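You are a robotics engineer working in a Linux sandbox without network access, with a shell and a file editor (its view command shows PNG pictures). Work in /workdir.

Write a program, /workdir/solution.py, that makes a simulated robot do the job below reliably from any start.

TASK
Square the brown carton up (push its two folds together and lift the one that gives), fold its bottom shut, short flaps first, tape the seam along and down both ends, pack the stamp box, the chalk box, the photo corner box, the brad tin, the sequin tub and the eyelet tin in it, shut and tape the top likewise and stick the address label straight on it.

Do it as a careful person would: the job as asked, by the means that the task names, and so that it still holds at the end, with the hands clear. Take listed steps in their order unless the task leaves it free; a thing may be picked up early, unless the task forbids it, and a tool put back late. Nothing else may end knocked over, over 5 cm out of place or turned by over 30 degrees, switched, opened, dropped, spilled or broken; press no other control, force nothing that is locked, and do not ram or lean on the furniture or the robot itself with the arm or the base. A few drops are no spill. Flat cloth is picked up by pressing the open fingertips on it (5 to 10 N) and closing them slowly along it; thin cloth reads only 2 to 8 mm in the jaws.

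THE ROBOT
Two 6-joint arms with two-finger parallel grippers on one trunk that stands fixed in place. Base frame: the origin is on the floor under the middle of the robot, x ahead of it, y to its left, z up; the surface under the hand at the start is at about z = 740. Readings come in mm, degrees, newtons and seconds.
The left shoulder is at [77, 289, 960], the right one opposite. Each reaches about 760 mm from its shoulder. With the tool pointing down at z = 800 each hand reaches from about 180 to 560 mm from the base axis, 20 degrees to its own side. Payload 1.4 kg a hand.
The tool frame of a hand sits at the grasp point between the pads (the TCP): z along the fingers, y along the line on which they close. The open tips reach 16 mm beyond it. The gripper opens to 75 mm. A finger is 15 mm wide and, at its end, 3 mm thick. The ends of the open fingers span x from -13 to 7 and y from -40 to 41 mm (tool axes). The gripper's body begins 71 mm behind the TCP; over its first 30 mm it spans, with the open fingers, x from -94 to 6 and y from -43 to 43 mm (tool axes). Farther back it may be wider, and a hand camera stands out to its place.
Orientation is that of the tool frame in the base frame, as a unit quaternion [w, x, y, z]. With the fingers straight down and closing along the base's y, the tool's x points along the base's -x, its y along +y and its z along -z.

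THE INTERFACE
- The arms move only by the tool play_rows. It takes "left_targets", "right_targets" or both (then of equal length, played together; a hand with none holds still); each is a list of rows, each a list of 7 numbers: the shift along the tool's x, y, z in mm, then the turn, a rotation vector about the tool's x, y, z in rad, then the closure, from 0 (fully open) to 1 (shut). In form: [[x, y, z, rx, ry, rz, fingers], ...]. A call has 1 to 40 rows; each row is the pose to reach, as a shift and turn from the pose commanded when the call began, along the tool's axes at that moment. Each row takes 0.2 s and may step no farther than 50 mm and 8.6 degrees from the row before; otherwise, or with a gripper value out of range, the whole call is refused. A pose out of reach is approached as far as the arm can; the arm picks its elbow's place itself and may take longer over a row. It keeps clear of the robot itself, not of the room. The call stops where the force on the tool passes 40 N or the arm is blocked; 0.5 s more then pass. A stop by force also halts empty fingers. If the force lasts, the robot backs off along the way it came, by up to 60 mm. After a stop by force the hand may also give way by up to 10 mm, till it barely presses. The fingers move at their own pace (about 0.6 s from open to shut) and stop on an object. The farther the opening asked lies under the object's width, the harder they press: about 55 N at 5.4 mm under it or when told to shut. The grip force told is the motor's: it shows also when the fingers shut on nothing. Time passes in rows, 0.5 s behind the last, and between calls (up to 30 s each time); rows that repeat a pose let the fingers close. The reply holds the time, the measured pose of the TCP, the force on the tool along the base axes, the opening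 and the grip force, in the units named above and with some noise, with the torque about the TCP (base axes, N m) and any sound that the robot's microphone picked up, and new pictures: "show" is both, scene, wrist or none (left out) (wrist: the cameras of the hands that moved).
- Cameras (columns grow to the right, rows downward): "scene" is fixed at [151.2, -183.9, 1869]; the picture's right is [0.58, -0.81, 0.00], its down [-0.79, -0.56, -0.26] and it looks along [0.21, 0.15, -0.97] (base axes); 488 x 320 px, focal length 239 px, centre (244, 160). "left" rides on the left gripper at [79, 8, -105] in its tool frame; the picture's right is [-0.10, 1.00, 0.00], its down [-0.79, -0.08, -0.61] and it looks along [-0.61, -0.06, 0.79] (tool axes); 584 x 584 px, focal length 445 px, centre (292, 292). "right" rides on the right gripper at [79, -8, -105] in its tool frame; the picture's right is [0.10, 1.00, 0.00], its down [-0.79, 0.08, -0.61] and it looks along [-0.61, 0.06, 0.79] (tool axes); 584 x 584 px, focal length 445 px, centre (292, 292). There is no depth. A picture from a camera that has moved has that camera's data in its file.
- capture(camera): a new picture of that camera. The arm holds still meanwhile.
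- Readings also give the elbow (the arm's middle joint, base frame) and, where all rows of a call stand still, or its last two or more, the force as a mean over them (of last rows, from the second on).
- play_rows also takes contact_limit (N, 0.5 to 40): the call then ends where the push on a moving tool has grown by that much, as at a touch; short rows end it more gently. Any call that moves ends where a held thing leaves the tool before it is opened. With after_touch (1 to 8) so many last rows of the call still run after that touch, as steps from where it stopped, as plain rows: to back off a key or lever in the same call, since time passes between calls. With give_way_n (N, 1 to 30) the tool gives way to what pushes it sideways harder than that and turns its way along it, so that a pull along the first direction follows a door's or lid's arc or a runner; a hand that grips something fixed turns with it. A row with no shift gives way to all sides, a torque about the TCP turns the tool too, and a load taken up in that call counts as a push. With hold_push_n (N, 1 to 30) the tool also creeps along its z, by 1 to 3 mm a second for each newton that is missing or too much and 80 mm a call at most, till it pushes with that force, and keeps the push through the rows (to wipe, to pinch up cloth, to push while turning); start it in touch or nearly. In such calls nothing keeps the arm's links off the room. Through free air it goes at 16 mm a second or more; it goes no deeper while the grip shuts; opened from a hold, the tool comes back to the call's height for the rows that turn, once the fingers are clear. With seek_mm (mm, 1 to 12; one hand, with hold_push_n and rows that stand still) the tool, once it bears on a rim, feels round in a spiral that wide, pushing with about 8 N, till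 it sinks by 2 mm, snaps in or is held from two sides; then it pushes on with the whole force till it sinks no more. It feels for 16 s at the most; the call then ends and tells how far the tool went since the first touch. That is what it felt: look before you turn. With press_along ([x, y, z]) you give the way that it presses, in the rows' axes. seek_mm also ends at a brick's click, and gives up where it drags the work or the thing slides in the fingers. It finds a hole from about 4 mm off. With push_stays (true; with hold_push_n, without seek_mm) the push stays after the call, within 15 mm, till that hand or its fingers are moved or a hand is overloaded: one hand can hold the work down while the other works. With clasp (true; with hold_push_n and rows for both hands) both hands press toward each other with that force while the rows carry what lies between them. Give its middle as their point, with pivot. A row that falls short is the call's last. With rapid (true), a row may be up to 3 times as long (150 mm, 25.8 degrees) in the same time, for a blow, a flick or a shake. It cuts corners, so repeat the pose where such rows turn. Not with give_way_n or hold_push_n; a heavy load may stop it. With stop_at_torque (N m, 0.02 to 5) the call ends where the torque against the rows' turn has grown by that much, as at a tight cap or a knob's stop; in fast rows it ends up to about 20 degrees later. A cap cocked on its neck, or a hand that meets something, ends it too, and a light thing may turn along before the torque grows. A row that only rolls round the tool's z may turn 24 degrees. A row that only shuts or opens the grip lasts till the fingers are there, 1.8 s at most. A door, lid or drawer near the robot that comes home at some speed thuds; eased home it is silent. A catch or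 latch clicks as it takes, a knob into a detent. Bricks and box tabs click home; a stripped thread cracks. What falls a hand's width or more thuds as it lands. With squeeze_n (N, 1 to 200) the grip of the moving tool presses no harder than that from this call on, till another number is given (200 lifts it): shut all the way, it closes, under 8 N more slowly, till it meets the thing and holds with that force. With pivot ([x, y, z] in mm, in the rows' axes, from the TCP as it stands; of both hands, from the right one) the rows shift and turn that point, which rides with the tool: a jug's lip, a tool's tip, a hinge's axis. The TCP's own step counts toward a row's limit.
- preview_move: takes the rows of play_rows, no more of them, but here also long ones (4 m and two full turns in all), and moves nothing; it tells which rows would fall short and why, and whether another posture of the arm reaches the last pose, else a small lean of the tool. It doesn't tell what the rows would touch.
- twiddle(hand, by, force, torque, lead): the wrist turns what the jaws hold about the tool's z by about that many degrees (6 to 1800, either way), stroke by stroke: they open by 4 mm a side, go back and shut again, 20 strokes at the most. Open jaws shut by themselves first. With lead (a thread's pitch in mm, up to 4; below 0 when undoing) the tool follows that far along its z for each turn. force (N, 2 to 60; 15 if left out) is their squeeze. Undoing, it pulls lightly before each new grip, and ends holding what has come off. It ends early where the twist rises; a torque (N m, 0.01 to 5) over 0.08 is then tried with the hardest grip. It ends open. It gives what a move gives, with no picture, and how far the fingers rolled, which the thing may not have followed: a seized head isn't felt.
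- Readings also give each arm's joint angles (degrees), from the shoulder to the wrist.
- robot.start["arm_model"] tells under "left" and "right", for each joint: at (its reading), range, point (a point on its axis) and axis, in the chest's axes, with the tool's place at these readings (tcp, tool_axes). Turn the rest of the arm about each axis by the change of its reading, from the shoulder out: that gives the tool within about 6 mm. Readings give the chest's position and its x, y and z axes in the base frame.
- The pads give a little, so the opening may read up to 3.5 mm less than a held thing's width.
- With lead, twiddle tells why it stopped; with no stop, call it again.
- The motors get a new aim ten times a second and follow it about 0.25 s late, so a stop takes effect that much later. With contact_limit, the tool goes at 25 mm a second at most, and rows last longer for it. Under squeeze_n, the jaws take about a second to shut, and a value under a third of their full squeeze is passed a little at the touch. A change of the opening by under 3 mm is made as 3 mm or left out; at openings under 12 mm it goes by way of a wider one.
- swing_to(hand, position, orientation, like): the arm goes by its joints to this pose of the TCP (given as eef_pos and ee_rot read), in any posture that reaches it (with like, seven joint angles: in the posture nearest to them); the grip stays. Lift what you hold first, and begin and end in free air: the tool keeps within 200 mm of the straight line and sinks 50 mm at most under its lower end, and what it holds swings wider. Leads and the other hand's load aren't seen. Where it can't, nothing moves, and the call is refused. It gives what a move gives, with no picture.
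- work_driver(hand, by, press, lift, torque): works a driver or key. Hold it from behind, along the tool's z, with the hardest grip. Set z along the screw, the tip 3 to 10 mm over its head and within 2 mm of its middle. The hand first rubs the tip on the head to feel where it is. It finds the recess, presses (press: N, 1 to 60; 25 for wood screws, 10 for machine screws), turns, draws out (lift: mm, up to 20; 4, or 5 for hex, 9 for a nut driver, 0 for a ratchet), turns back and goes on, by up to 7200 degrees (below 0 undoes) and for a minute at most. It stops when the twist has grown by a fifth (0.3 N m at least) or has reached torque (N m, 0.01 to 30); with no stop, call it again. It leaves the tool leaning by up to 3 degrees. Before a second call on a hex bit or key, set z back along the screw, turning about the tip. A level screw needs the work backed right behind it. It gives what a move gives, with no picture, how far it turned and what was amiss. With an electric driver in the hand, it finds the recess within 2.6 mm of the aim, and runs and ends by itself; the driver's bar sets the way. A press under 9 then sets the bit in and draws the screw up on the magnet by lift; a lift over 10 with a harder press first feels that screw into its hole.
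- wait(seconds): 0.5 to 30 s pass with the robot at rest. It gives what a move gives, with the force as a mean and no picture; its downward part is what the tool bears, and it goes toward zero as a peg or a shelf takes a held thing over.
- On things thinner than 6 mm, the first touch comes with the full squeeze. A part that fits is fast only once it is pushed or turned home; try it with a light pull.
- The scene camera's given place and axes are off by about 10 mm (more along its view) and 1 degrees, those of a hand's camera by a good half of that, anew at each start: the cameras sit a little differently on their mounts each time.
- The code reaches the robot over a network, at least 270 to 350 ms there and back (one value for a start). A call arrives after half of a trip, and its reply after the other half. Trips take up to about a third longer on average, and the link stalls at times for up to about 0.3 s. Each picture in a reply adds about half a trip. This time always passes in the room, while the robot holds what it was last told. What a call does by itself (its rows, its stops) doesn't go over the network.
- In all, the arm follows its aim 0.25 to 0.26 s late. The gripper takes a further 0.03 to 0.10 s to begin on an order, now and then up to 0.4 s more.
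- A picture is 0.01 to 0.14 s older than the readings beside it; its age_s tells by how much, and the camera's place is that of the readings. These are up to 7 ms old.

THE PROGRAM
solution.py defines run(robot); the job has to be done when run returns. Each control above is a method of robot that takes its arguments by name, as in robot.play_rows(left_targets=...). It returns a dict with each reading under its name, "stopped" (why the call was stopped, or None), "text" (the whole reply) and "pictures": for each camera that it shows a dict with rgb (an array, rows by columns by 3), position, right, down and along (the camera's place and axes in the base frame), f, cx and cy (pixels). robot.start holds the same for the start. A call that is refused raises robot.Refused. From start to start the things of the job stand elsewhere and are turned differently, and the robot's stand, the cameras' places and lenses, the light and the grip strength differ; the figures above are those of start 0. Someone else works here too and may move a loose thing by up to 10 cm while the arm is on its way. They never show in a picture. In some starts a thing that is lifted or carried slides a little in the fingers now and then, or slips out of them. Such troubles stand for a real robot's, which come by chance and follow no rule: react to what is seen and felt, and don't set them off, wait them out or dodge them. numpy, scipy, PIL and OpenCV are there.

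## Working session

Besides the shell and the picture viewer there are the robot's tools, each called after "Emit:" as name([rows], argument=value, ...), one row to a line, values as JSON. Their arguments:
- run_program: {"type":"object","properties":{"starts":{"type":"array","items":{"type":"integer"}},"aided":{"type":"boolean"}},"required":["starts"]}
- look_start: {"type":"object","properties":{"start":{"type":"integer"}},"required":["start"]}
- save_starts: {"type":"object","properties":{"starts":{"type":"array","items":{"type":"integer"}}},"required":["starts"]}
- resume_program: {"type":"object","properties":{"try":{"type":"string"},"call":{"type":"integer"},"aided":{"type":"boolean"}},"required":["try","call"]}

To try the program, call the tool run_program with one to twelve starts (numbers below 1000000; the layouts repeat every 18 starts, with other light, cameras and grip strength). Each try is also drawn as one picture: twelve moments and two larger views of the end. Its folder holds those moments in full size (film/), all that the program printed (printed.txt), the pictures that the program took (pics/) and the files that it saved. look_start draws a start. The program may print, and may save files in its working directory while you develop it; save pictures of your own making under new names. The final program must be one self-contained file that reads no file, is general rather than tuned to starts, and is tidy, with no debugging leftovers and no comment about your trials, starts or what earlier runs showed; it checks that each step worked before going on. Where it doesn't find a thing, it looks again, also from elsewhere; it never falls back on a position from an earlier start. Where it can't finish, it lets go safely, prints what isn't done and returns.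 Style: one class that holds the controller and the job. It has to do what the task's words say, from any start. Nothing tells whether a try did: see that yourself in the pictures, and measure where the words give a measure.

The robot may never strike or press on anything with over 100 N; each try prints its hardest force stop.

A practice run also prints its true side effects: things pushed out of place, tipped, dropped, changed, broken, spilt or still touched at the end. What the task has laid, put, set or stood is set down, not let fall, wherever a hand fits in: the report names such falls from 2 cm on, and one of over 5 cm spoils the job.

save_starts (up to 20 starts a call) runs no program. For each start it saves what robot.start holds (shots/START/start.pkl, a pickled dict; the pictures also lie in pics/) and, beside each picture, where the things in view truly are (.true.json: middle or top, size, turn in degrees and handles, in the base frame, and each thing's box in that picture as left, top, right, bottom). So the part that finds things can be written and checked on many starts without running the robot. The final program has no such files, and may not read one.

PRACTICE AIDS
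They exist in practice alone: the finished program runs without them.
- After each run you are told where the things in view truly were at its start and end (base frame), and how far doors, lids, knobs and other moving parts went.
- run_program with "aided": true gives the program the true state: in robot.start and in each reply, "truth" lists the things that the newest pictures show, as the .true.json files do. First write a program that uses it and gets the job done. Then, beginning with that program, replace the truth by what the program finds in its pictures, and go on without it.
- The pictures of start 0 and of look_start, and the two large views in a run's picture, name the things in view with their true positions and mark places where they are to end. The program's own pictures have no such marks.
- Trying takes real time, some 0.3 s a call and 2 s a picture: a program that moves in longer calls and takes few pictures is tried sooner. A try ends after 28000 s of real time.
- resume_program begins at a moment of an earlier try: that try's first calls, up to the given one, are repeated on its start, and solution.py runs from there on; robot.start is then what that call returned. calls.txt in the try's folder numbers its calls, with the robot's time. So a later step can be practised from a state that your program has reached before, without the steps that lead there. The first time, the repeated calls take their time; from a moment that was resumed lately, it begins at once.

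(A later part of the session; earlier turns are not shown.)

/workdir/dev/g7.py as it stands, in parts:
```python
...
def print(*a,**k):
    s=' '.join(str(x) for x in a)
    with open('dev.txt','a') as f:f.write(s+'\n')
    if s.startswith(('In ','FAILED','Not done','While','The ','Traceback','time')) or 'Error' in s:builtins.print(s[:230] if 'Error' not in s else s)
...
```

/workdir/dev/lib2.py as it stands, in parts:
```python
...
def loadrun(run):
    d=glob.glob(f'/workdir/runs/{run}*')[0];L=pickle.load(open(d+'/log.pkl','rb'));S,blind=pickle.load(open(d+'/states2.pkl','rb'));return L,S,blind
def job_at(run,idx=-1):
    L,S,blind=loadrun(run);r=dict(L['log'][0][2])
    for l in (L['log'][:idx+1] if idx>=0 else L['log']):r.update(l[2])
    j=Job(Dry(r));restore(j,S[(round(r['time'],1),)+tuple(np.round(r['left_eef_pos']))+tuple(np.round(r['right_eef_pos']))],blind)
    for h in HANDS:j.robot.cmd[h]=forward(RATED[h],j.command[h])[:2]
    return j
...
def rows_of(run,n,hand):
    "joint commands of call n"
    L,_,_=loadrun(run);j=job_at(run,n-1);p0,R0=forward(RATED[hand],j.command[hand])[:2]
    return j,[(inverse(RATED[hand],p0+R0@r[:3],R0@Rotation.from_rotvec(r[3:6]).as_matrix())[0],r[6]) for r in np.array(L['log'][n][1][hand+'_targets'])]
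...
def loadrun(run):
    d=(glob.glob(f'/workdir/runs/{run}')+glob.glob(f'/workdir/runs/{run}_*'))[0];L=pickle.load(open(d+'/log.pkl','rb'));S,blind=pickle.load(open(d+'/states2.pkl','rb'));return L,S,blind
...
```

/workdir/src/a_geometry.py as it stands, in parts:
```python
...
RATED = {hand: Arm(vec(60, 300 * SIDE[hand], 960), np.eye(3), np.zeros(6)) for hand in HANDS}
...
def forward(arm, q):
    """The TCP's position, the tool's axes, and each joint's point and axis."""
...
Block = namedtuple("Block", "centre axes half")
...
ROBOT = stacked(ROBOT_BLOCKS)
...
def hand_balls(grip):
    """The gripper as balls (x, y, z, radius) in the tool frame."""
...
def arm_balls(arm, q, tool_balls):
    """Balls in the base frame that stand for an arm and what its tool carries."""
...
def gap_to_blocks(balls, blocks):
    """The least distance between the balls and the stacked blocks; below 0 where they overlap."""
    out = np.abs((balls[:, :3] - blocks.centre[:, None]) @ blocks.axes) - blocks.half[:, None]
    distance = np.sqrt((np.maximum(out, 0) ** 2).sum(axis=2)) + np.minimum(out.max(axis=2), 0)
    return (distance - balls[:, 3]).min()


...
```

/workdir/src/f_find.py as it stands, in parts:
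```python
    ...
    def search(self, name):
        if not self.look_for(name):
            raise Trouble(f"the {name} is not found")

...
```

```bash
cd /workdir/dev; cat > sc5.py <<'E'
exec(open('lib2.py').read())
for run,n,h in (('123_start2',343,'right'),('123_start2',369,'right'),('116_start2',303,'right'),('107_start0',44,'left'),('107_start0',53,'left')):
    L,_,_=loadrun(run);row=int(re.search(r'row (\d+)',L['log'][n][2]['text'])[1])
    try:j,rows=rows_of(run,n,h)
    except Exception as e:print(run,e);continue
    print(run,n,len(rows),j.blocks.get('stamp box',Block(0,0,0)).centre)
    for k in range(max(0,row-3),min(row+2,len(rows))):
        a=arm_balls(RATED[h],rows[k][0],hand_balls(rows[k][1]));gs=np.array([gap_to_blocks(a[i:i+1],ROBOT) for i in range(len(a))]);o=np.argsort(gs)[:4]
        p,R=forward(RATED[h],rows[k][0])[:2]
        print('  ',k+1,'*' if k+1==row else ' ',[(int(i),round(gs[i])) for i in o],p,R[:,2]*10,R[:,0]*10,round(rows[k][1],2))
E
OMP_NUM_THREADS=1 python3 sc5.py; sed -n 1,30p ../runs/123_start2/dev.txt | cut -c1-200
```

```text
123_start2 343 13 [ 201.9 -378.3  755. ]
   8   [(26, 79), (23, 80), (16, 84), (14, 88)] [ 257.8 -328.6  863.3] [ 0.1 -2.2 -9.8] [-5.8 -8.   1.7] 0.81
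   9   [(26, 50), (23, 53), (16, 59), (14, 62)] [ 231.7 -354.4  844.7] [-0.4 -2.6 -9.7] [-5.5 -8.   2.4] 0.81
   10 * [(26, 20), (23, 25), (16, 30), (14, 33)] [ 201.1 -376.   828.4] [-1.  -2.9 -9.5] [-5.2 -8.   3. ] 0.81
   11   [(26, 20), (23, 25), (16, 30), (14, 33)] [ 201.1 -376.   828.4] [-1.  -2.9 -9.5] [-5.2 -8.   3. ] 0.81
   12   [(26, 20), (23, 25), (16, 30), (14, 33)] [ 201.1 -376.   828.4] [-1.  -2.9 -9.5] [-5.2 -8.   3. ] 0.81
123_start2 369 13 [ 201.9 -378.3  755. ]
   8   [(26, 79), (23, 81), (16, 84), (14, 88)] [ 258.2 -328.3  863.3] [ 0.1 -2.2 -9.8] [-5.8 -8.   1.7] 0.81
   9   [(26, 51), (23, 53), (16, 59), (14, 63)] [ 231.9 -354.2  844.7] [-0.4 -2.6 -9.7] [-5.5 -8.   2.4] 0.81
   10 * [(26, 20), (23, 25), (16, 30), (14, 33)] [ 201.1 -376.   828.4] [-1.  -2.9 -9.5] [-5.2 -8.   3. ] 0.81
   11   [(26, 20), (23, 25), (16, 30), (14, 33)] [ 201.1 -376.   828.4] [-1.  -2.9 -9.5] [-5.2 -8.   3. ] 0.81
   12   [(26, 20), (23, 25), (16, 30), (14, 33)] [ 201.1 -376.   828.4] [-1.  -2.9 -9.5] [-5.2 -8.   3. ] 0.81
116_start2 303 13 [ 201.9 -379.1  755. ]
   8   [(26, 79), (23, 80), (16, 84), (14, 88)] [ 258.  -329.2  863.6] [ 0.1 -2.2 -9.8] [-5.8 -8.   1.7] 0.81
   9   [(26, 51), (23, 53), (16, 59), (14, 63)] [ 231.9 -355.2  844.8] [-0.4 -2.6 -9.7] [-5.5 -8.   2.4] 0.81
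   10 * [(26, 20), (23, 25), (16, 31), (14, 33)] [ 201.2 -377.   828.4] [-1.  -2.9 -9.5] [-5.2 -8.   3. ] 0.81
   11   [(26, 20), (23, 25), (16, 31), (14, 33)] [ 201.2 -377.   828.4] [-1.  -2.9 -9.5] [-5.2 -8.   3. ] 0.81
   12   [(26, 20), (23, 25), (16, 31), (14, 33)] [ 201.2 -377.   828.4] [-1.  -2.9 -9.5] [-5.2 -8.   3. ] 0.81
107_start0 44 31 [ 240. -330.  755.]
   26   [(41, 41), (42, 41), (45, 42), (36, 46)] [346.5 173.4 869.5] [ 9.6 -0.1 -2.6] [-2.6 -1.8 -9.5] 1.0
   27   [(42, 25), (41, 27), (40, 32), (45, 37)] [332.3 149.4 856.5] [ 9.4 -1.2 -3.1] [-3.3 -1.5 -9.3] 1.0
   28 * [(42, 11), (41, 15), (40, 15), (39, 23)] [315.  127.3 843.6] [ 9.  -2.3 -3.6] [-3.9 -1.2 -9.1] 1.0
   29   [(42, 11), (41, 15), (40, 15), (39, 23)] [315.  127.3 843.6] [ 9.  -2.3 -3.6] [-3.9 -1.2 -9.1] 1.0
   30   [(42, 11), (41, 15), (40, 15), (39, 23)] [315.  127.3 843.6] [ 9.  -2.3 -3.6] [-3.9 -1.2 -9.1] 1.0
107_start0 53 22 [ 240. -330.  755.]
   17   [(42, 27), (41, 28), (40, 39), (39, 48)] [341.  157.9 856.2] [ 9.  -0.5 -4.2] [-4.3 -0.7 -9. ] 1.0
   18   [(42, 20), (41, 21), (40, 31), (39, 40)] [332.5 140.4 853.1] [ 9.1 -1.5 -4. ] [-4.1 -1.2 -9. ] 1.0
   19 * [(42, 10), (41, 14), (40, 22), (39, 30)] [321.5 124.4 853.1] [ 9.  -2.5 -3.6] [-4.1 -1.7 -9. ] 1.0
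   20   [(42, 10), (41, 14), (40, 22), (39, 30)] [321.5 124.4 853.1] [ 9.  -2.5 -3.6] [-4.1 -1.7 -9. ] 1.0
   21   [(42, 10), (41, 14), (40, 22), (39, 30)] [321.5 124.4 853.1] [ 9.  -2.5 -3.6] [-4.1 -1.7 -9. ] 1.0
find_things 0-35
park_gun 35-49
clear_away['stamp box'] 49-51
clear_away['chalk box'] 51-65
clear_away['photo corner box'] 65-78
clear_away['brad tin'] 78-80
clear_away['sequin tub'] 80-82
clear_away['eyelet tin'] 82-84
  [95] box [405.  57. -90.   2.] [0. 0. 0. 0.] q0.99 err[-1.2 -0.4  0. ] -0.1 W2/178 B0/-0/0/0 T0/-/-/0
  crack -0.5
  [107] box [408.  67. -92.  25.] [0. 0. 0. 0.] q0.99 err[-1.3 -0.5  0. ] -0.6 W24/156 B0/-0/0/0 T0/-/-/0
  [122] box [404.  10. -93.  89.] [0. 0. 0. 0.] q0.98 err[-1.  -1.9  0. ] -0.7 W89/91 B0/-0/-/0 T-/-0/-/0
square_up 84-122
  [136] box [387.  13. -88.  88.] [0. 0. 0. 0.] q0.97 err[-0.   0.4 -1. ] 0.9 W88/92 B0/-0/0/0 T1/-/-/-
stand_up 122-136
  [149] box [394.   5. -59.  81.] [0. 0. 0. 0.] q0.94 err[ 1.2 -0.4 -1. ] 0.6 W82/98 B0/-0/0/0 T1/-/-/-
  bend (0, 42.0, 7) True calls [45, 3, 3, 3, 38, 38]
  bend (2, 42.0, 7) True calls [45, 3, 3, 3, 37, 37]
  [168] box [395.   2. -60.  81.] [12.  0. 11.  0.] q0.98 err[ 2.2 -1.  -1. ] 1.3 W82/98 B14/14/-2/-1 T1/-/1/-
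  [181] box [404.  -2. -58.  87.] [87.  0. 87.  0.] q0.97 err[-0.7  0.8 -1. ] 0.3 W88/92 B98/98/-1/-1 T1/-/1/-
fold_short_flaps 136-181
  [194] box [403.  10.  27.  88.] [87.  0. 87.  0.] q0.98 err[ 1.6  0.9 -1. ] 0.5 W88/92 B95/94/-1/-1 T1/-/1/1
  bend (1, 42.0, 7) True calls [45, 3, 3, 3, 38, 38]
  bend (3, 42.0, 7) True calls [45, 3, 3, 3, 37, 37]
  [213] box [404.   9.  27.  88.] [87. 12. 87. 16.] q0.98 err[ 0.9 -0.2 -1. ] 0.7 W88/92 B94/90/15/14 T1/-/-/1
  [228] box [407.   6.  27.  87.] [87. 53. 87. 53.] q0.97 err[ 2.  -2.3 -1. ] -0.1 W88/92 B94/90/53/53 T1/-/-/-
fold_long_flaps 181-228
  [239] box [407.  11.  26.  88.] [90. 90. 90. 90.] q0.99 err[ 1.6  0.  -1. ] -0.0 W88/92 B94/90/90/90 T-/-/2/-
  held [18.7 -2.8  0.5] [22.6 54.7 57.7] place [400.1  13.8  26.1]
    250 (-131, -44) [-130.   -8.  -41.] [-0.  6. -3.] [-1. -8. -2.]
```

```bash
cd /workdir; grep -v "heard: rip" runs/123_start3/dev.txt | grep -v "^    [0-9]* (" | cut -c1-230 | sed -n 8,200p; ls runs/123_start3; cat dev/lg.py
```

```text
clear_away['eyelet tin'] 80-82
  [93] box [403.  63. -90.   2.] [0. 0. 0. 0.] q0.99 err[-2.8 -1.5  0. ] 0.2 W2/178 B0/-/0/0 T-/0/-/0
  crack -0.5
  [105] box [402.  26. -90.   3.] [0. 0. 0. 0.] q0.99 err[-2.2 -0.7  0. ] -1.0 W2/178 B0/-/0/0 T0/0/-/0
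  [114] box [403.  51. -88.   2.] [0. 0. 0. 0.] q0.99 err[-2.1 -0.6  0. ] -0.4 W2/178 B0/-/0/0 T0/-/-/0
  crack -3
  [126] box [402.  38. -88.   2.] [0. 0. 0. 0.] q0.99 err[-1.8 -0.1  0. ] -0.4 W2/178 B0/-/0/0 T0/-/-/0
  [135] box [402.  58. -90.   2.] [0. 0. 0. 0.] q0.99 err[-2.2 -1.1  0. ] -0.5 W2/178 B0/-/0/0 T0/0/-/0
  crack 2
  [147] box [406.  70. -89.  25.] [0. 0. 0. 0.] q0.99 err[-2.2 -0.9  0. ] -0.5 W25/155 B0/0/1/0 T-/-/-/0
  [162] box [405.  13. -91.  88.] [0. 0. 0. 0.] q0.99 err[-2.9 -1.3  0. ] 0.1 W88/92 B0/0/-/0 T-/-/-/0
square_up 82-162
    fit n2 wide0 q0.78 [358.5  29.5 -89.4  89. ] [0. 0. 0. 0.]
    fit n2 wide1 q0.78 [359.4  29.  -88.6  89.6] [0. 0. 0. 0.]
    fit n4 wide0 q0.76 [357.7  22.7 -87.2 107.2] [0. 0. 0. 0.]
    fit n4 wide1 q0.76 [360.6  22.5 -87.7  97.3] [0. 0. 0. 0.]
    fit n6 wide0 q0.76 [378.4  34.6 -95.4 114. ] [0. 0. 0. 0.]
    fit n6 wide1 q0.77 [376.8  38.4 -94.  106.5] [0. 0. 0. 0.]
In stand_up, the carton is not as it should be.
    fit n2 wide0 q0.77 [362.7  16.1 -88.6  87.5] [0. 0. 0. 0.]
  [195] box [408.  16. -90.  63.] [0. 0. 0. 0.] q0.99 err[-0.6 -2.6  0. ] 0.2 W63/117 B0/0/-/0 T-/-/-/0
  [210] box [414.  13. -91.  91.] [0. 0. 0. 0.] q0.98 err[-2.8 -1.7  0. ] -0.1 W90/90 B0/0/-/0 T-/-/-/0
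    fit n2 wide0 q0.81 [367.8 -13.5 -92.1  91.1] [0. 0. 0. 0.]
    fit n2 wide1 q0.82 [ 377.1  -36.9 -132.6   69.8] [0. 0. 0. 0.]
    fit n4 wide0 q0.83 [365.8 -17.8 -91.7  98.6] [0. 0. 0. 0.]
    fit n4 wide1 q0.81 [363.9 -23.1 -91.2 104.6] [0. 0. 0. 0.]
    fit n6 wide0 q0.78 [379.  -15.3 -93.   94.4] [0. 0. 0. 0.]
    fit n6 wide1 q0.78 [383.6 -15.6 -95.9  97.3] [0. 0. 0. 0.]
In stand_up, the carton is not as it should be.
    fit n2 wide0 q0.82 [368.9 -15.8 -92.1  90.8] [0. 0. 0. 0.]
  [241] box [414. -34. -91.  77.] [0. 0. 0. 0.] q0.99 err[-2.5 -3.5  0. ] -0.5 W76/104 B0/0/-/0 T-/-/-/0
  [256] box [426.  11. -94.  92.] [0. 0. 0. 0.] q0.99 err[-2.3 -1.6  0. ] -0.1 W92/88 B0/0/-/0 T-/-/-/0
  [268] box [386.  13. -89.  88.] [0. 0. 0. 0.] q0.95 err[-1.9  1.3 -1. ] 0.5 W89/91 B0/0/1/0 T-/-/-/-
stand_up 162-268
  [281] box [397.  15. -60.  87.] [0. 0. 0. 0.] q0.95 err[-1.7 -0.9 -1. ] 0.5 W87/93 B0/0/-1/0 T-/-/-/-
  bend (0, 42.0, 7) True calls [45, 2, 2, 2, 37, 37]
  bend (2, 42.0, 7) True calls [45, 2, 2, 2, 37, 37]
  [300] box [399.  15. -57.  85.] [16.  0. 13.  0.] q0.99 err[-1.1  0.3 -1. ] 0.9 W86/- B13/14/-1/0 T1/-/-/-
  [312] box [405.  15. -57.  86.] [87.  0. 87.  0.] q0.98 err[-0.9  0.8 -1. ] 0.7 W88/92 B90/89/-1/-1 T-/-/-/-
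fold_short_flaps 268-312
  [325] box [390.  13.  25.  88.] [87.  0. 87.  0.] q0.98 err[-0.3  1.6 -1. ] 0.2 W88/92 B90/89/-1/1 T1/-/-/-
  bend (1, 42.0, 7) True calls [45, 2, 2, 2, 37, 37]
  bend (3, 42.0, 7) True calls [45, 2, 2, 2, 37, 37]
  [344] box [391.  13.  25.  88.] [87. 14. 87. 18.] q0.99 err[-1.7  0.4 -1. ] 0.2 W88/92 B90/89/15/14 T1/-/-/-
  [359] box [393.  11.  24.  89.] [87. 53. 87. 53.] q0.97 err[-0.7  0.5 -1. ] -1.2 W88/92 B90/89/53/53 T1/-/-/-
fold_long_flaps 312-359
  [370] box [395.  11.  24.  88.] [90. 90. 90. 90.] q0.99 err[-0.1 -0.4 -1. ] -0.9 W88/92 B90/90/90/90 T-/-/-/-
  held [11.4 -0.4 -0. ] [15.  54.7 53.3] place [391.3  11.8  25.3]
  gun -131 handle [-4.4  0.8 -6. ] middle [-4.7 -2.1 -7. ] tilt 90
  boxoff -131 [0.3 0.4 1. ] 0.9
  gun -80 handle [-7.3 -0.6 -7.2] middle [-7.6 -2.9 -8.8] tilt 90
  boxoff -80 [0.8 0.8 1. ] 0.9
  gun 80 handle [-5.3  4.8 -2.5] middle [-4.7  3.6 -3.8] tilt 90
  boxoff 80 [1.2 1.7 1. ] 0.9
  TEXT 418 heard: snap
  [429] box [397.  18.  27.  87.] [90. 90. 90. 90.] q0.99 err[-3.1 -1.5 -1. ] 0.1 W88/92 B90/90/90/90 T1/-/1/0
  bare 0
tape_seam 359-433
  [447] box [386.  16.  -1.  89.] [90. 90. 90. 90.] q0.98 err[-2.9  2.3  3.4] -89.8 W88/92 B90/90/90/90 T1/1/1/0
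  [459] box [384.  12.  -1.  87.] [90. 90. 90. 90.] q0.99 err[ 0.3 -0.4  0. ] -0.3 W-/92 B-/90/90/90 T1/1/1/0
turn_upright 433-459
  [472] box [390.   9. -61.  91.] [0. 0. 0. 0.] q0.98 err[-2.7  2.   0. ] -1.0 W88/92 B-/90/90/- T1/1/1/0
turn_for_packing 459-472
pack['stamp box'] 472-489
pack['chalk box'] 489-506
pack['photo corner box'] 506-522
pack['brad tin'] 522-551
pack['sequin tub'] 551-567
pack['eyelet tin'] 567-584
  inside ['stamp box', 'chalk box', 'photo corner box', 'brad tin', 'sequin tub', 'eyelet tin']
check_packing 584-591
  bend (0, 42.0, 7) True calls [45, 2, 2, 2, 37, 37]
  bend (2, 42.0, 7) True calls [45, 2, 2, 2, 37, 37]
  [611] box [390.   9. -63.  92.] [17.  0. 15.  0.] q0.99 err[-2.3 -0.1  0. ] 0.5 W88/92 B-/90/90/- T14/14/1/0
  [626] box [391.   9. -63.  91.] [87.  0. 87.  0.] q0.97 err[-2.5  1.4  0. ] 0.2 W88/92 B-/-/90/- T84/84/1/0
fold_short_flaps 591-626
  [639] box [411. 100.  39.  92.] [87.  0. 87.  0.] q0.97 err[-3.4 -0.9  0. ] -0.2 W88/92 B90/-/90/- T84/84/-0/0
  bend (1, 42.0, 7) True calls [45, 2, 2, 2, 37, 37]
  bend (3, 42.0, 7) True calls [45, 2, 2, 2, 37, 37]
  [658] box [407. 100.  40.  90.] [87. 15. 87. 17.] q0.97 err[-3.8 -0.9  0. ] -0.3 W90/90 B-/-/90/- T84/84/14/14
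  [674] box [409. 101.  39.  91.] [87. 53. 87. 53.] q0.98 err[-1.6  0.2  0. ] -1.0 W90/90 B-/90/90/- T87/88/53/53
fold_long_flaps 626-674
  [685] box [411. 101.  39.  91.] [90. 90. 90. 90.] q0.98 err[-0.7 -0.8  0. ] -0.6 W90/90 B-/90/90/90 T90/90/90/90
  held [44.1  0.2 -1.9] [45.6 55.  61.6] place [406.5  99.1  37.5]
  TEXT 693 left hand out of reach, approached as far as the arm can: row 34 (row 34: the arm would meet the other arm; short by 13.0 mm and 3.0 degrees)
In tape_seam, a move was stopped (a pose was out of reach).
  [703] box [407. 102.  40.  91.] [87. 53. 87. 53.] q0.96 err[-3.9  0.2  0. ] -0.3 W90/90 B-/-/90/90 T88/88/53/53
  [713] box [408.  99.  38.  90.] [87. 53. 87. 53.] q0.97 err[-1.1 -0.6  0. ] -1.5 W90/90 B-/-/90/90 T88/88/53/53
  [722] box [411. 101.  39.  91.] [90. 90. 90. 90.] q0.98 err[-0.1 -0.3  0. ] -0.7 W90/90 B-/90/90/90 T90/90/90/90
  held [ 9.1 -0.2 -2. ] [15.1 55.  62. ] place [406.5  99.1  37.5]
  gun -131 handle [-5.2  1.2 -4.9] middle [-4.8 -1.2 -3. ] tilt 89
  boxoff -131 [0.2 0.2 0. ] 0.7
  gun -80 handle [-7.1 -0.2 -6.2] middle [-6.6 -1.9 -5.1] tilt 88
  boxoff -80 [1.7 1.  0. ] 0.7
  gun 80 handle [-4.   4.6 -3.3] middle [-4.5  3.8 -0.5] tilt 89
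  boxoff 80 [1.7 1.  0. ] 0.7
  TEXT 767 heard: snap
  TEXT 770 stopped in row 22 (left hand): the held thing left the tool; the commanded pose is now the measured one
In tape_seam, a move was stopped (stopped in row 22 (left hand): the held thing left the tool; the commanded pose is now the measured one).
  [779] box [410. 101.  38.  90.] [90. 90. 90. 90.] q0.97 err[-2.3 -1.4  0. ] -0.7 W90/90 B-/90/90/- T90/90/90/90
  [788] box [413. 103.  39.  91.] [90. 90. 90. 90.] q0.99 err[-0.3 -1.3  0. ] -0.2 W90/90 B-/-/-/- T90/90/90/90
  held [10.4  0.1 -1.8] [15.3 55.  62. ] place [406.5  99.1  37.5]
In tape_seam, the left hand finds no way to [ 305. -225.  801.].
  [799] box [410. 103.  39.  91.] [90. 90. 90. 90.] q0.97 err[-3.2 -0.6  0. ] -0.4 W90/90 B-/-/-/- T90/90/90/90
  [808] box [413. 103.  39.  91.] [90. 90. 90. 90.] q0.99 err[ 0.  -0.7  0. ] -0.3 W90/90 B-/-/-/- T90/90/90/90
  held [12.   2.1 -2. ] [17.2 55.  61.1] place [406.5  99.1  37.5]
In tape_seam, the left hand finds no way to [ 289. -226.  790.].
  [819] box [410. 103.  39.  91.] [90. 90. 90. 90.] q0.97 err[-3.1 -0.6  0. ] -0.4 W90/90 B-/-/-/- T90/90/90/90
  [828] box [413. 103.  39.  91.] [90. 90. 90. 90.] q0.99 err[ 0.7 -0.9  0. ] -0.4 W90/90 B-/-/-/- T90/90/90/90
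  held [10.9  2.8 -1.9] [15.1 54.8 61.8] place [406.5  99.1  37.5]
In tape_seam, the left hand finds no way to [ 321. -244.  827.].
tape_seam 674-833
FAILED 24 taping the top
time 2270.6
tidy_up 833-835
Traceback (most recent call last):
  File "solution.py", line 2184, in run
  File "solution.py", line 2264, in experiment
  File "solution.py", line 2207, in attempt
  File "solution.py", line 2095, in attempt
  File "solution.py", line 2108, in tidy_up
KeyError: 'gun'

calls.txt
dev.txt
film
film.png
log.pkl
pics
printed.txt
solution.py
states2.pkl
exec(open('lib2.py').read())
run=sys.argv[1];L,S,blind=loadrun(run)
for n in range(int(sys.argv[2]),int(sys.argv[3])+1):
    l=L['log'][n];j=job_at(run,n);r=j.reading
    hs=[h for h in HANDS if h+'_targets' in l[1]]
    print(n,l[0][:4],*[f"{h[0]}{len(l[1][h+'_targets'])} {j.touch_point(h).round()} e{j.miss(h).round()} F{np.round(r[h+'_wrist_force'])} w{j.width(h):.0f}".replace('.','').replace('  ',' ') for h in hs],l[2]['stopped'] or '')
```

```bash
cd /workdir; cat src/h_carton.py src/j_tape.py
```

```text
    # -------------------------------------------------------------- the carton

    def begin(self, stage):
        """Takes both hands through free air to the first stage of a move that they make together."""
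        for hand, aim in zip(HANDS, stage):
            self.travel(hand, *aim[:3])

    def squaring_place(self):
        return vec(max(400, self.mat[0] - EDGE_BEFORE_MAT + 125), 60, -90)

    def work_place(self, yaw):
        return vec(max(392, self.mat[0] - EDGE_BEFORE_MAT + 100), 12, yaw)

    def slide_flat(self):
        """Slides the flat carton, under a fingertip of either hand, to where both reach its folds."""
        goal = self.squaring_place()
        for _ in range(4):
            start = vec(*self.box[:3])
            if np.all(np.abs(goal - start) < (15, 20, 6)):
                return

            def aim(hand, yaw, tilt, part, up=0.0, press=0.0, pull=0.0):
                at = lambda x, y, yaw: vec(x, y, MAT_TOP + 12) - SIDE[hand] * 130 * heading(yaw)
                R, way = down(yaw, tilt), unit(at(*goal) - at(*start))
                return Aim(tip_at(at(*start + part * (goal - start)) + up * Z, R), R, 1.0, pull * way - press * Z)
            leans = {}
            for hand in HANDS:
                room = self.room(hand, 1.0, ("box", "table"), True)
                options = [(0.05 * abs(yaw) + 0.3 * abs(tilt), (yaw, tilt)) for yaw in range(-90, 91, 30) for tilt in (-20, -10, 0, 10, 20)]
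                leans[hand] = roomiest(options, lambda lean: (room(*aim(hand, *lean, part, up)) for part in (0, 1) for up in (0, 50)))[0]
            stage = lambda *how: [aim(hand, *leans[hand], *how) for hand in HANDS]
            self.begin(stage(0, 50))
            self.both(stage(0, 5), stage(0, 0, 4), speed=60, exact=True)
            self.both(*[stage(part, 0, 4.5, 1.5) for part in np.linspace(0.1, 1, 5)], speed=50, rest=2)
            self.both(stage(1), stage(1, 50), speed=100)
            self.inspect(self.box._replace(x=goal[0], y=goal[1], yaw=goal[2]))
        raise Trouble("the flat carton does not follow the fingers")

    def fold_aims(self, depth):
        """Functions for the aims of the left hand, which braces the left fold, and of the right, which lifts the other.

        The right hand's lower fingertip lies behind the fold, by a depth below its hinge, and its upper one over the wall beyond.
        """
        R = turn(Z, self.box.yaw + 90)
        hinge = vec(self.box.x, self.box.y, MAT_TOP) - (110 - 80 * cos(self.box.skew)) * R[:, 1]

        def brace(push, press=2.0, out=0.0, up=0.0, lean=45):
            axes = R @ down(0, 0, -lean)
            return Aim(tip_at(hinge + R @ vec(0, 222 + out - 0.3 * push, 1 + up), axes), axes, 1.0, R @ vec(0, -push, -press))

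        def lift(skew, push, press=0.0, out=0.0, up=0.0):
            tilt, fold = min(25, skew / 3), vec(0, -160 * cos(skew), 4 + 160 * sin(skew))
            axes = R @ turn(X, 17) @ down(0, tilt)
            z = fold[2] - depth + 3 * sin(tilt)
            y = fold[1] - max(4 * sin(skew), (4 - (fold[2] - z) * cos(skew)) / max(sin(skew), 0.3) if skew > 76 else 0)
            force = push * unit(vec(0, 220, 4) - fold) - press * Z
            return Aim(hinge + R @ vec(0, y - out + 0.35 * push, z + up) - axes @ LOWER_TIP, axes, 0.2, R @ force)
        self.contact["right"] = LOWER_TIP
        skew = max(self.box.skew, FLAT_SKEW) if depth > 5 else FLAT_SKEW
        self.begin((brace(0, 0, 10, 50), lift(skew, 0, 0, 10, 50)))
        self.both((brace(0, 0, 7, 20), lift(skew, 0, 0, 10, 20)), speed=80, rest=2, exact=True)
        self.both((brace(0, 2, 5), lift(skew, 0, 0, 10)), speed=50, rest=2, exact=True)
        return brace, lift

    def crack_folds(self, depth):
        """Pushes the flat carton's folds together and lifts the right one; it gives only to a fingertip at its hinge's height."""
        brace, lift = self.fold_aims(depth)
        stages = lambda *steps: [(brace(push), lift(skew, push)) for skew, push in steps]
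        self.both(*stages((2, 14)), speed=25, rest=2)
        self.both(*stages((6, 14), (7, 27), (9, 27), (13, 22), (18, 16), (24, 12), (32, 8), (42, 6)), speed=25, rest=2)
        gives = self.miss("right")[1] > -10
        if gives:
            self.both(*stages((60, 4), (75, 3), (90, 2), (75, 2), (60, 1), (45, 1), (28, 0)), speed=70)
        else:
            self.both(*stages((24, 8), (12, 8), (3, 8), (2, 0)), speed=50)
        self.both((brace(0, 0, 15, 30), lift(28 if gives else 2, 0, 0, 35)), speed=80)
        self.contact["right"] = FINGERTIP
        self.inspect(self.box._replace(skew=22.0), self.box)

    def square_up(self):
        """Lifts the fold that gives, and bends it well past upright so that the carton stays square."""
        for depth in (-0.5, -3, 2, -5, 4):
            if self.box.skew < 10:
                self.slide_flat()
                self.crack_folds(depth)
        if self.box.skew < 10:
            raise Trouble("the fold does not give")
        box = self.box
        brace, lift = self.fold_aims(14.5)
        self.doubts = [box._replace(skew=skew, y=y) for skew, y in ((30.0, box.y + 20), (80.0, 15))]
        skews = np.linspace(box.skew, 90, 7)
        self.both(*[(brace(push), lift(skew, push)) for skew, push in zip(skews, np.interp(skews, (20, 45, 90), (8, 6, 3)))], speed=60)
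        if np.linalg.norm(self.miss("right")) > 20:
            raise Trouble("the fold does not come up")
        self.both((brace(2, 0, 0, 20, 35), lift(90, 3, 2)), speed=40)
        slide = (15 - box.y - 80 * cos(box.skew)) * heading(box.yaw + 180)
        slid = lambda aim: aim._replace(p=aim.p + slide)
        self.both((slid(brace(4, 0, 0, 20, 35)), slid(lift(90, 3))), speed=60)
        x, y, _ = vec(box.x, box.y, 0) + slide + 80 * cos(box.skew) * heading(box.yaw + 180)
        self.set_box(box._replace(x=x, y=y, skew=90.0))
        self.go("right", slid(lift(98, 3, 7)), speed=40)
        self.go("left", slid(brace(0, 0, 40, 28, 35)), slid(brace(0, 0, 170, 118, 35)), speed=100)
        self.go("right", *[slid(lift(skew, 1.5, 6)) for skew in (107, 115, 124, 132, 139)], speed=50, rest=15)
        self.go("right", *[slid(lift(*step)) for step in ((130, 0, 3), (115, 0, 1), (100, 0), (85, 0), (85, 0, 0, 25, 30))], speed=50)
        self.contact["right"] = FINGERTIP
        self.inspect()
        if abs(self.box.skew - 90) > 15:
            raise Trouble("the carton does not stay square")

    def turn_over(self, axis, offset, place, sweep=90):
        """Clasps the carton between two fingertips on an axis of its own, off its middle by an offset, and turns it on its way to a place.

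        While both its ends are open it tends to fold flat again, so the fingertips are set askew against that and press less.
        """
        box = self.box
        askew, squeeze = (-4.5 * Y, 5.5) if max(*box.upper, *box.lower) < 45 else (0, 7)
        half = np.abs(axis) @ (114, 84, 0) + 2
        across = np.degrees(np.arctan2(axis[1], axis[0])) - 90

        def turned(part):
            x, y, yaw = vec(*box[:3]) + min(1, 1.5 * part) * (place - vec(*box[:3]))
            return box._replace(x=x, y=y, yaw=yaw, tipped=turn(axis, part * sweep) @ box.tipped)

        def aim(hand, roll, part, up, out, push=0.0):
            now = turned(part)
            R, side = turn(Z, now.yaw + across), SIDE[hand]
            axes = R @ turn(Y, roll + 0.91 * part * sweep - 90) @ turn(X, -36 * side) @ down()
            point = middle_of(now) + turn(Z, now.yaw) @ now.tipped @ (offset + side * askew) + side * (half + out) * R[:, 1] + up * Z
            return Aim(tip_at(point, axes), axes, 1.0, -side * push * R[:, 1])
        arc = [(part, (25 if part < 1 else 12) if sweep else 5, -1) for part in np.linspace(0, 1, 7)]
        rolls, steps = {}, [(0, 0, 25), (1, 5, 20), (0, 0, 0)] + arc
        for hand in HANDS:
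            room = self.room(hand, 1.0, ("box",), True)
            rolls[hand], least = roomiest([(0, roll) for roll in range(-20, 126, 3)], lambda roll: (room(*aim(hand, roll, *step)) for step in steps), 60)
            if sweep and least < 10 and np.linalg.norm(place - box[:3]) > 15:
                self.turn_over(axis, offset, place, 0)
                return self.turn_over(axis, offset, place)
        stage = lambda *step: [aim(hand, rolls[hand], *step) for hand in HANDS]
        self.begin(stage(0, 0, 25))
        self.both(stage(0, 0, 6), speed=100, rest=2, exact=True)
        self.both(stage(0, 0, -1, squeeze), speed=40)
        self.doubts = [turned(1)]
        self.both(*[stage(*step, squeeze) for step in arc], speed=100)
        self.both(stage(1, 5, -1, squeeze), speed=40)
        self.both(stage(1, 5, 0, 2), stage(1, 5, 6), speed=20)
        self.both(stage(1, 5, 20), speed=100)
        self.set_box(turned(1))
        self.doubts = [box]
        self.inspect()

    def stand_up(self):
        if self.box.tipped[2, 2] < 0.5:
            if self.box.skew < 78:
                self.square_up()
            self.turn_over(-X, vec(0, 3, 25), self.work_place(-90))

    # ---------------------------------------------------------------- the tape

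    def roller_aim(self, box, along, up, pitch, push=0.0, press=0.0):
        """The left hand's aim, by where the gun's roller is along a carton's seam and over its top."""
        seam, R = heading(box.yaw), turn(Z, box.yaw) @ turn(-Y, pitch) @ turn(X, -90) @ self.held["left"].axes.T
        return Aim(top_of(box) + along * seam + up * Z - R @ self.contact["left"], R, 1.0, push * seam - press * Z)

    @staticmethod
    def holding_aim(box, along, yaw, tilt, angle, push=0.0, off=0.0):
        """The right hand's aim, by the fold of the long flap under its outer finger; once that is shut, its fingers straddle the seam."""
        aim = flap_aim(box, 3, angle, down(box.yaw + yaw, tilt), 66, off + 2, push)
        return aim._replace(p=aim.p + turn(Z, box.yaw) @ vec(along, 16, 0), grip=0.4)

    @staticmethod
    def bracing_aim(box, out, push=0.0):
        """The right hand's aim for bracing the near end."""
        seam, R = heading(box.yaw), down(box.yaw + 45, 55)
        return Aim(tip_at(top_of(box) - (114 + out) * seam - 40 * Z, R), R, 1.0, push * seam)

    def pushing(self, hand, aim, blocks):
        """For an aim: the arm's room, its balls as it stands and as it is commanded, and the share of the push that it can give."""
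        arm = self.arm[hand]
        q, reach = inverse(arm, aim.p, aim.R)
        lag = lag_limit(q) * np.sign(torques(arm, q, self.contact[hand], aim.push))
        command = self.lead(hand, q, lag, aim.push)
        balls = arm_balls(arm, q, np.vstack([hand_balls(aim.grip), self.held[hand].balls]))
        led = arm_balls(RATED[hand], command, hand_balls(aim.grip))
        room = min(2 * reach, 2 * joint_room(command), gap_to_robot(arm, balls), gap_to_robot(RATED[hand], led), gap_to_blocks(balls, blocks))
        return room, balls, led, self.give(hand, q, lag, aim.push)[0]

    @staticmethod
    def room_beside(own, other):
        """The room of one pushing arm beside another."""
        return min(own[0], gap_between(own[1], other[1]) - 10, gap_between(own[2], other[2]) - 20)

    def plan_taping(self, starts, leeway):
        """The carton's place, within a leeway of some starts; where and how the right hand holds it; and the gun's first pitch."""
        blocks, homes = self.obstacles(("box",)), [gun_block(*self.gun_home)] if leeway and self.box.lower[1] > 45 else []
        armed = copy(self)
        armed.held, armed.contact, armed.blocks = dict(self.held), dict(self.contact), {}
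        armed.hold_gun(vec(-25, 0, -9), down(180).T)

        def score(x):
            box, pitch = self.box._replace(x=x[0], y=x[1], yaw=x[2]), x[6]
            holder, bracer = (self.pushing("right", aim, blocks) for aim in (self.holding_aim(box, *x[3:6], 90, 17), self.bracing_aim(box, 24)))
            rooms = [25, holder[0], bracer[0], 50 * holder[3] - 22, self.table_room("box", plan_of(box), homes, 45)]
            near = (-145, -46, pitch), (-124, -46, pitch, 6.5), (-114, 16, pitch, 2.5), (-80, 12, pitch, 0, 7)
            far = (120, 10, -147, 0, 5), (126, -15, -147, -6), (126, -46, -147, -6), (150, -46, -122)
            for right, steps in ((holder, near), (bracer, far)):
                rooms += [self.room_beside(armed.pushing("left", armed.roller_aim(box, *step), blocks), right) for step in steps]
            awkward = np.maximum([abs(x[4]) - 55, x[3] - 80, 15 - x[3], x[5] - 62, -88 - pitch, pitch + 70], 0).sum()
            return min(rooms) - awkward - 0.03 * (x[3] + np.linalg.norm(x[:3] - self.work_place(22)))
        spread = (leeway, 1.5 * leeway, 0.4 * leeway, 20, 12, 8, 6)
        best, room = best_climb(score, [(*start, 45, 45, 50, -80) for start in starts], spread, self.random, 18, 25)
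        if room < -10:
            raise Trouble("there is no room for taping")
        return best

    def choose_taping_place(self):
        self.taping_place = self.plan_taping([self.work_place(yaw) + shift for yaw, shift in ((20, 0), (32, 40 * X), (36, 50 * Y))], 22)[:3]

    def hold_flaps(self, *hold):
        """Presses both long flaps shut, the left one ahead, and leaves the right hand on them, which also holds the carton still."""
        holder, blocks = partial(self.holding_aim, self.box, *hold), self.obstacles(("box",))

        def presser(lean, angle, push=0.0, off=0.0):
            aim = flap_aim(self.box, 1, angle, down(self.box.yaw + lean[0], lean[1], -35), 58, off, push)
            return aim._replace(p=aim.p + lean[2] * heading(self.box.yaw))
        steps = [((47, 0, 25), (47, 0, 25)), ((49,), (49,)), ((72, 3), (60, 3)), ((92, 5), (76, 5)), ((92, 5), (90, 9)), ((90,), (90, 17)), ((80, 0, 60), (90, 17))]
        theirs = [self.pushing("right", holder(*step), blocks) for _, step in steps]
        options = [(0.2 * (abs(yaw) + abs(tilt - 25)), (yaw, tilt, along)) for yaw in range(-45, 46, 15) for tilt in range(-5, 56, 10) for along in (-90, -50, 90)]
        lean = roomiest(options, lambda lean: (self.room_beside(self.pushing("left", presser(lean, *step), blocks), right)
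                                               for (step, _), right in zip(steps, theirs)))[0]
        stages = [(presser(lean, *left), holder(*right)) for left, right in steps]
        self.begin(stages[0])
        self.both(stages[1], speed=50, rest=2, exact=True)
        self.both(*stages[2:5], speed=40, rest=3)
        self.both(*stages[5:], speed=60, rest=3)
        self.inspect(self.box._replace(upper=SHUT))
        _, across, up = (self.touch_point("right") - top_of(self.box)) @ turn(Z, self.box.yaw)
        if abs(across) > 13 or up > 9:
            raise Trouble("the flaps are not held down")

    def roller(self):
        """Where the gun's roller is: along and across the seam, and over the carton's top."""
        return (self.touch_point("left") - top_of(self.box)) @ turn(Z, self.box.yaw)

    def roll(self, free, along, up, *how, helper=None):
        """Rolls the gun a step on; what the roller misses in the free directions is made up in the next step."""
        aim = self.roller_aim(self.box, along, up, *how)
        ways = {"left": [aim._replace(p=aim.p + turn(Z, self.box.yaw) @ (free * self.steering))]}
        self.move({**ways, "right": [helper]} if helper else ways, speed=35, rest=2)
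        self.steering = np.clip(free * (self.steering + 0.8 * (vec(along, 0, up) - self.roller())), -25, 25)

    def follow_near_end(self, push):
        """Notes how far the roller has pushed the carton along."""
        x, y, _ = self.box[:3] + (self.roller()[0] + 126 - 0.7 * push) * heading(self.box.yaw)
        self.set_box(self.box._replace(x=x, y=y))

    def start_tape(self, pitch):
        """Presses the roller on the near wall till the tape is heard to take; it does only on the seam, and the gun may droop in the fingers."""
        gun = self.held["left"]
        for droop in (4, 13, -5, 21):
            self.contact["left"], self.steering = gun.origin + gun.axes @ (ROLLER - droop * Z), np.zeros(3)
            self.go("left", self.roller_aim(self.box, -137, -44, pitch), speed=40, rest=3, exact=True)
            self.roll(Y + Z, -131, -44, pitch)
            for up, push in ((-44, 3), (-44, 5), (-43, 6.5), (-39, 6.5)):
                self.roll(Y + Z, -124, up, pitch, push)
                if self.heard("rip"):
                    self.follow_near_end(push)
                    return push
            self.follow_near_end(push)
            self.go("left", self.roller_aim(self.box, -128, -44, pitch), self.roller_aim(self.box, -143, -44, pitch), speed=40)
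        raise Trouble("the tape does not stick")

    def tape_near_end(self, pitch):
        """Sticks the tape's end on the near wall and rolls it up and over the edge; then the right hand lets the flaps go."""
        self.travel("left", *self.roller_aim(self.box, -145, -44, pitch)[:3])
        push = max(5.5, self.start_tape(pitch))
        for up in (-32, -18, -6):
            self.roll(Y, -123, up, pitch, push)
        if self.roller()[2] < -6:
            self.follow_near_end(push)
        for along, up in ((-121, 4), (-121, 10), (-121, 16), (-118, 19), (-114, 20), (-110, 20)):
            self.roll(Y, along, up, pitch, 2.5)
            if self.roller()[0] > -113 and self.roller()[2] > 4:
                break
        self.roll(Y, -105, 12, pitch, 1, 5, helper=Aim(push=-12 * Z))
        if self.roller()[0] < -114:
            raise Trouble("the roller does not get over the edge")
        self.roll(X + Y, -80, 12, pitch, 0, 7, helper=Aim(push=-8 * Z))
        self.go("right", Aim(push=-5 * Z), *[Aim(self.aim["right"].p + up * Z, push=NO_PUSH) for up in (6, 106)], speed=60, rest=3)
        self.rest("right")

    def tape_top(self):
        """Rolls along the seam, leaning the gun ever farther so that its blade clears the far edge, till the roller drops over it."""
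        silent = 0
        for along in range(-60, 81, 20):
            self.roll(X + Y, along, 12, np.interp(along, (-60, 80), (-92, -142)), 0, 7)
            silent = 0 if self.heard("rip") else silent + 1
            if silent > 1 or self.roller()[2] < -6:
                raise Trouble("the tape does not run out along the seam")
        self.travel("right", *self.bracing_aim(self.box, 22)[:3])
        for along in (94, 104, 110, 116, 121, 126, 131, 136):
            self.roll(X + Y, along, 10, -147, 0, 4.5)
            if self.roller()[2] < 2:
                return

    def tape_far_end(self):
        """Rolls down the far wall against the right hand's brace, and tips the blade into the tape."""
        brace = partial(self.bracing_aim, self.box)
        self.steering = np.zeros(3)
        self.roll(Y, 126, -10, -147, -3, helper=brace(0, 3))
        self.roll(Y + Z, 124, -12, -147, -6.5, helper=brace(0, 6.5))
        for up in (-23, -34, -44):
            self.roll(Y + Z, 124, up, -147, -6.5)
        self.roll(Y + Z, 124, -45, -147, -3.5, helper=brace(0, 3.5))
        for pitch in range(-142, -100, 5):
            self.roll(Y + Z, 124, -45, pitch, -3.5)
            if self.heard("snap"):
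                break
        self.both(*[(self.roller_aim(self.box, 124 + out, -45, pitch), brace(out)) for out in (0, 25)], speed=60)

    def bare_length(self):
        """How much of the seam, and of the walls for 36 mm under its ends, is seen to be without tape."""
        way = np.r_[-150:-122:4, -104:105:4, 126:151:4]
        down_wall, R = np.maximum(np.abs(way) - 114, 0), turn(Z, self.box.yaw)
        points = top_of(self.box) + np.outer(np.clip(way, -114, 114), R[:, 0]) - np.outer(down_wall, Z)
        normals = np.where(down_wall[:, None] > 0, np.outer(np.sign(way), R[:, 0]), Z)
        sights = [("right", points[0], 300, self.box.yaw + 20, 50), ("left", points[-1], 280, self.box.yaw - 125, 40)]
        views, contrast = [self.look(*sight) for sight in sights], np.full(len(way), -np.inf)
        for view in views:
            a, b, c, d = (self.redness_at(view, points + across * R[:, 1], normals) for across in (-42, -8, 8, 42))
            contrast = np.fmax(contrast, np.minimum(b, c) - np.fmin(a, d))
        return 4 * np.sum(np.isfinite(contrast) & (contrast < 4.5))

    def tape_seam(self):
        """Tapes the seam in one pass. After a failed pass the gun is taken anew and the carton is put back in its place."""
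        if self.carrier("gun"):
            self.lay_gun(self.parking_place())
            self.inspect(self.box._replace(upper=HALF_SHUT), self.box._replace(upper=SHUT))
        self.set_box(facing(self.box, self.taping_place[2]))
        if np.any(np.abs(self.box[:3] - self.taping_place) > (25, 25, 8)):
            self.turn_over(Y, np.zeros(3), self.taping_place, 0)
        self.set_box(self.box._replace(upper=HALF_SHUT))
        self.doubts = [self.box._replace(upper=SHUT)]
        *hold, pitch = self.plan_taping([self.box[:3]], 0)[3:]
        self.hold_flaps(*hold)
        self.doubts = [self.box._replace(upper=HALF_SHUT)]
        self.take_gun(True)
        self.tape_near_end(pitch)
        self.tape_top()
        self.tape_far_end()
        self.rest("right")
        self.lay_gun(self.parking_place())
        self.inspect()
        if self.bare_length() > 8:
            raise Trouble("the tape has a gap")
```

```bash
cd /workdir/dev; OMP_NUM_THREADS=1 python3 lg.py 123_start3 766 773; cat > q1.py <<'E'
exec(open('lib2.py').read())
L,S,b=loadrun('123_start3')
for n in range(768,782):
    l=L['log'][n]
    print(n,l[0],len(l[1].get('left_targets',[])),l[2].get('left_width'),l[2].get('left_grasp_force'),l[2].get('left_eef_pos'),[ (t['centre'],t['yaw'],t['tilt']) for t in l[2].get('truth',[]) if 'gun' in t['name']])
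print(L['log'][770][2]['text'])
j=job_at('123_start3',771);print(j.held['left'][:2])
E
OMP_NUM_THREADS=1 python3 q1.py; tail -30 ../runs/123_start3/printed.txt | cut -c1-300
```

```text
766 play l5 [500 177 801] e[-7 -0 1] F[13 5 -8] w22 
767 play l5 [502 175 802] e[-6 -1 1] F[12 5 -7] w22 
768 play l6 [525 197 800] e[ 0 2 -2] F[-12 -3 -2] w22 r6 [299 12 804] e[-3 -0 -3] F[ 5 4 -4] w0 
769 play r19 [ 259 -339 950] e[1 1 1] F[ 0 1 -4] w0 
770 play l29 [430 451 838] e[1 1 2] F[-0 0 0] w0 stopped in row 22 (left hand): the held thing left the tool; the commanded pose is now the measured one
771 play l2 [430 452 839] e[ 0 0 -0] F[ 0 -1 -1] w0 r2 [ 259 -339 951] e[-0 -0 0] F[-2 1 -0] w0 
772 play l2 [430 451 839] e[ 0 -0 0] F[-3 -0 -2] w0 
773 play r2 [ 260 -339 951] e[0 0 0] F[ 0 0 -1] w0 
768 play_rows 6 22.0 55.9 [629.8, 264.0, 979.6] [([570.0, 237.0, 944.0], -143.0, 89)]
769 play_rows 0 22.0 56.3 [630.1, 264.4, 979.8] [([570.0, 237.0, 944.0], -143.0, 89)]
770 play_rows 29 0.0 40.9 [422.3, 451.9, 850.1] [([471.0, 496.0, 769.0], 106.0, 0)]
771 play_rows 2 0.0 41.1 [422.3, 451.9, 850.2] [([471.0, 496.0, 769.0], 106.0, 0)]
772 play_rows 2 0.0 41.4 [422.5, 451.7, 850.3] [([471.0, 496.0, 769.0], 106.0, 0)]
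773 play_rows 0 0.0 41.4 [422.5, 451.8, 850.3] [([471.0, 496.0, 769.0], 106.0, 0)]
774 swing_to 0 0.0 41.1 [422.7, 451.6, 850.4] [([471.0, 496.0, 769.0], 106.0, 0)]
775 swing_to 0 0.0 41.6 [422.7, 451.6, 850.4] [([471.0, 496.0, 769.0], 106.0, 0)]
776 play_rows 15 74.9 0.1 [295.5, 217.9, 1043.8] [([471.0, 496.0, 769.0], 106.0, 0)]
777 play_rows 0 74.9 0.0 [295.5, 217.8, 1044.3] [([471.0, 496.0, 769.0], 106.0, 0)]
778 capture 0 None None None [([471.0, 496.0, 769.0], 106.0, 0)]
779 capture 0 None None None [([471.0, 496.0, 769.0], 106.0, 0)]
780 play_rows 20 0.0 39.0 [438.7, 207.6, 913.1] [([471.0, 496.0, 769.0], 106.0, 0)]
781 play_rows 0 0.0 38.7 [438.5, 207.8, 912.5] [([471.0, 496.0, 769.0], 106.0, 0)]
time: 2099.0
left_eef_pos: [422.3, 451.9, 850.1]
left_ee_rot: [0.138, 0.542, 0.822, 0.107]
left_wrist_force: [-0.1, 0.1, 0.3]
left_moment: [0.01, 0.0, -0.04]
left_width: 0.0
left_grasp_force: 40.9
left_joint angles: [-18.4, 17.4, 0.0, 117.7, 25.4, 85.2, -84.3]
left_elbow: [154.0, 330.9, 1212.1]
right_eef_pos: [262.4, -338.8, 968.1]
right_ee_rot: [-0.045, -0.028, 0.999, 0.004]
right_wrist_force: [0.1, 0.0, -0.1]
right_moment: [0.05, -0.02, 0.05]
right_width: 0.0
right_grasp_force: 41.3
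right_joint angles: [-8.1, -0.3, 0.0, 108.7, 76.7, 90.4, -11.3]
right_elbow: [77.9, -303.1, 1224.0]
left joints allow a turn about the tool's z of: [30.0, -210.0]
chest position: [0.0, 0.1, 960.0]
chest axes: [[1.0, 0.0, 0.0], [0.0, 1.0, 0.0], [0.0, 0.0, 1.0]]
stopped in row 22 (left hand): the held thing left the tool; the commanded pose is now the measured one
(None, 0.0)
In stand_up, the carton is not as it should be.
In stand_up, the carton is not as it should be.
In tape_seam, a move was stopped (a pose was out of reach).
In tape_seam, a move was stopped (stopped in row 22 (left hand): the held thing left the tool; the commanded pose is now the measured one).
In tape_seam, the left hand finds no way to [ 305. -225.  801.].
In tape_seam, the left hand finds no way to [ 289. -226.  790.].
In tape_seam, the left hand finds no way to [ 321. -244.  827.].
FAILED 24 taping the top
time 2270.6
Traceback (most recent call last):
  File "solution.py", line 2184, in run
  File "solution.py", line 2264, in experiment
  File "solution.py", line 2207, in attempt
  File "solution.py", line 2095, in attempt
  File "solution.py", line 2108, in tidy_up
KeyError: 'gun'
```

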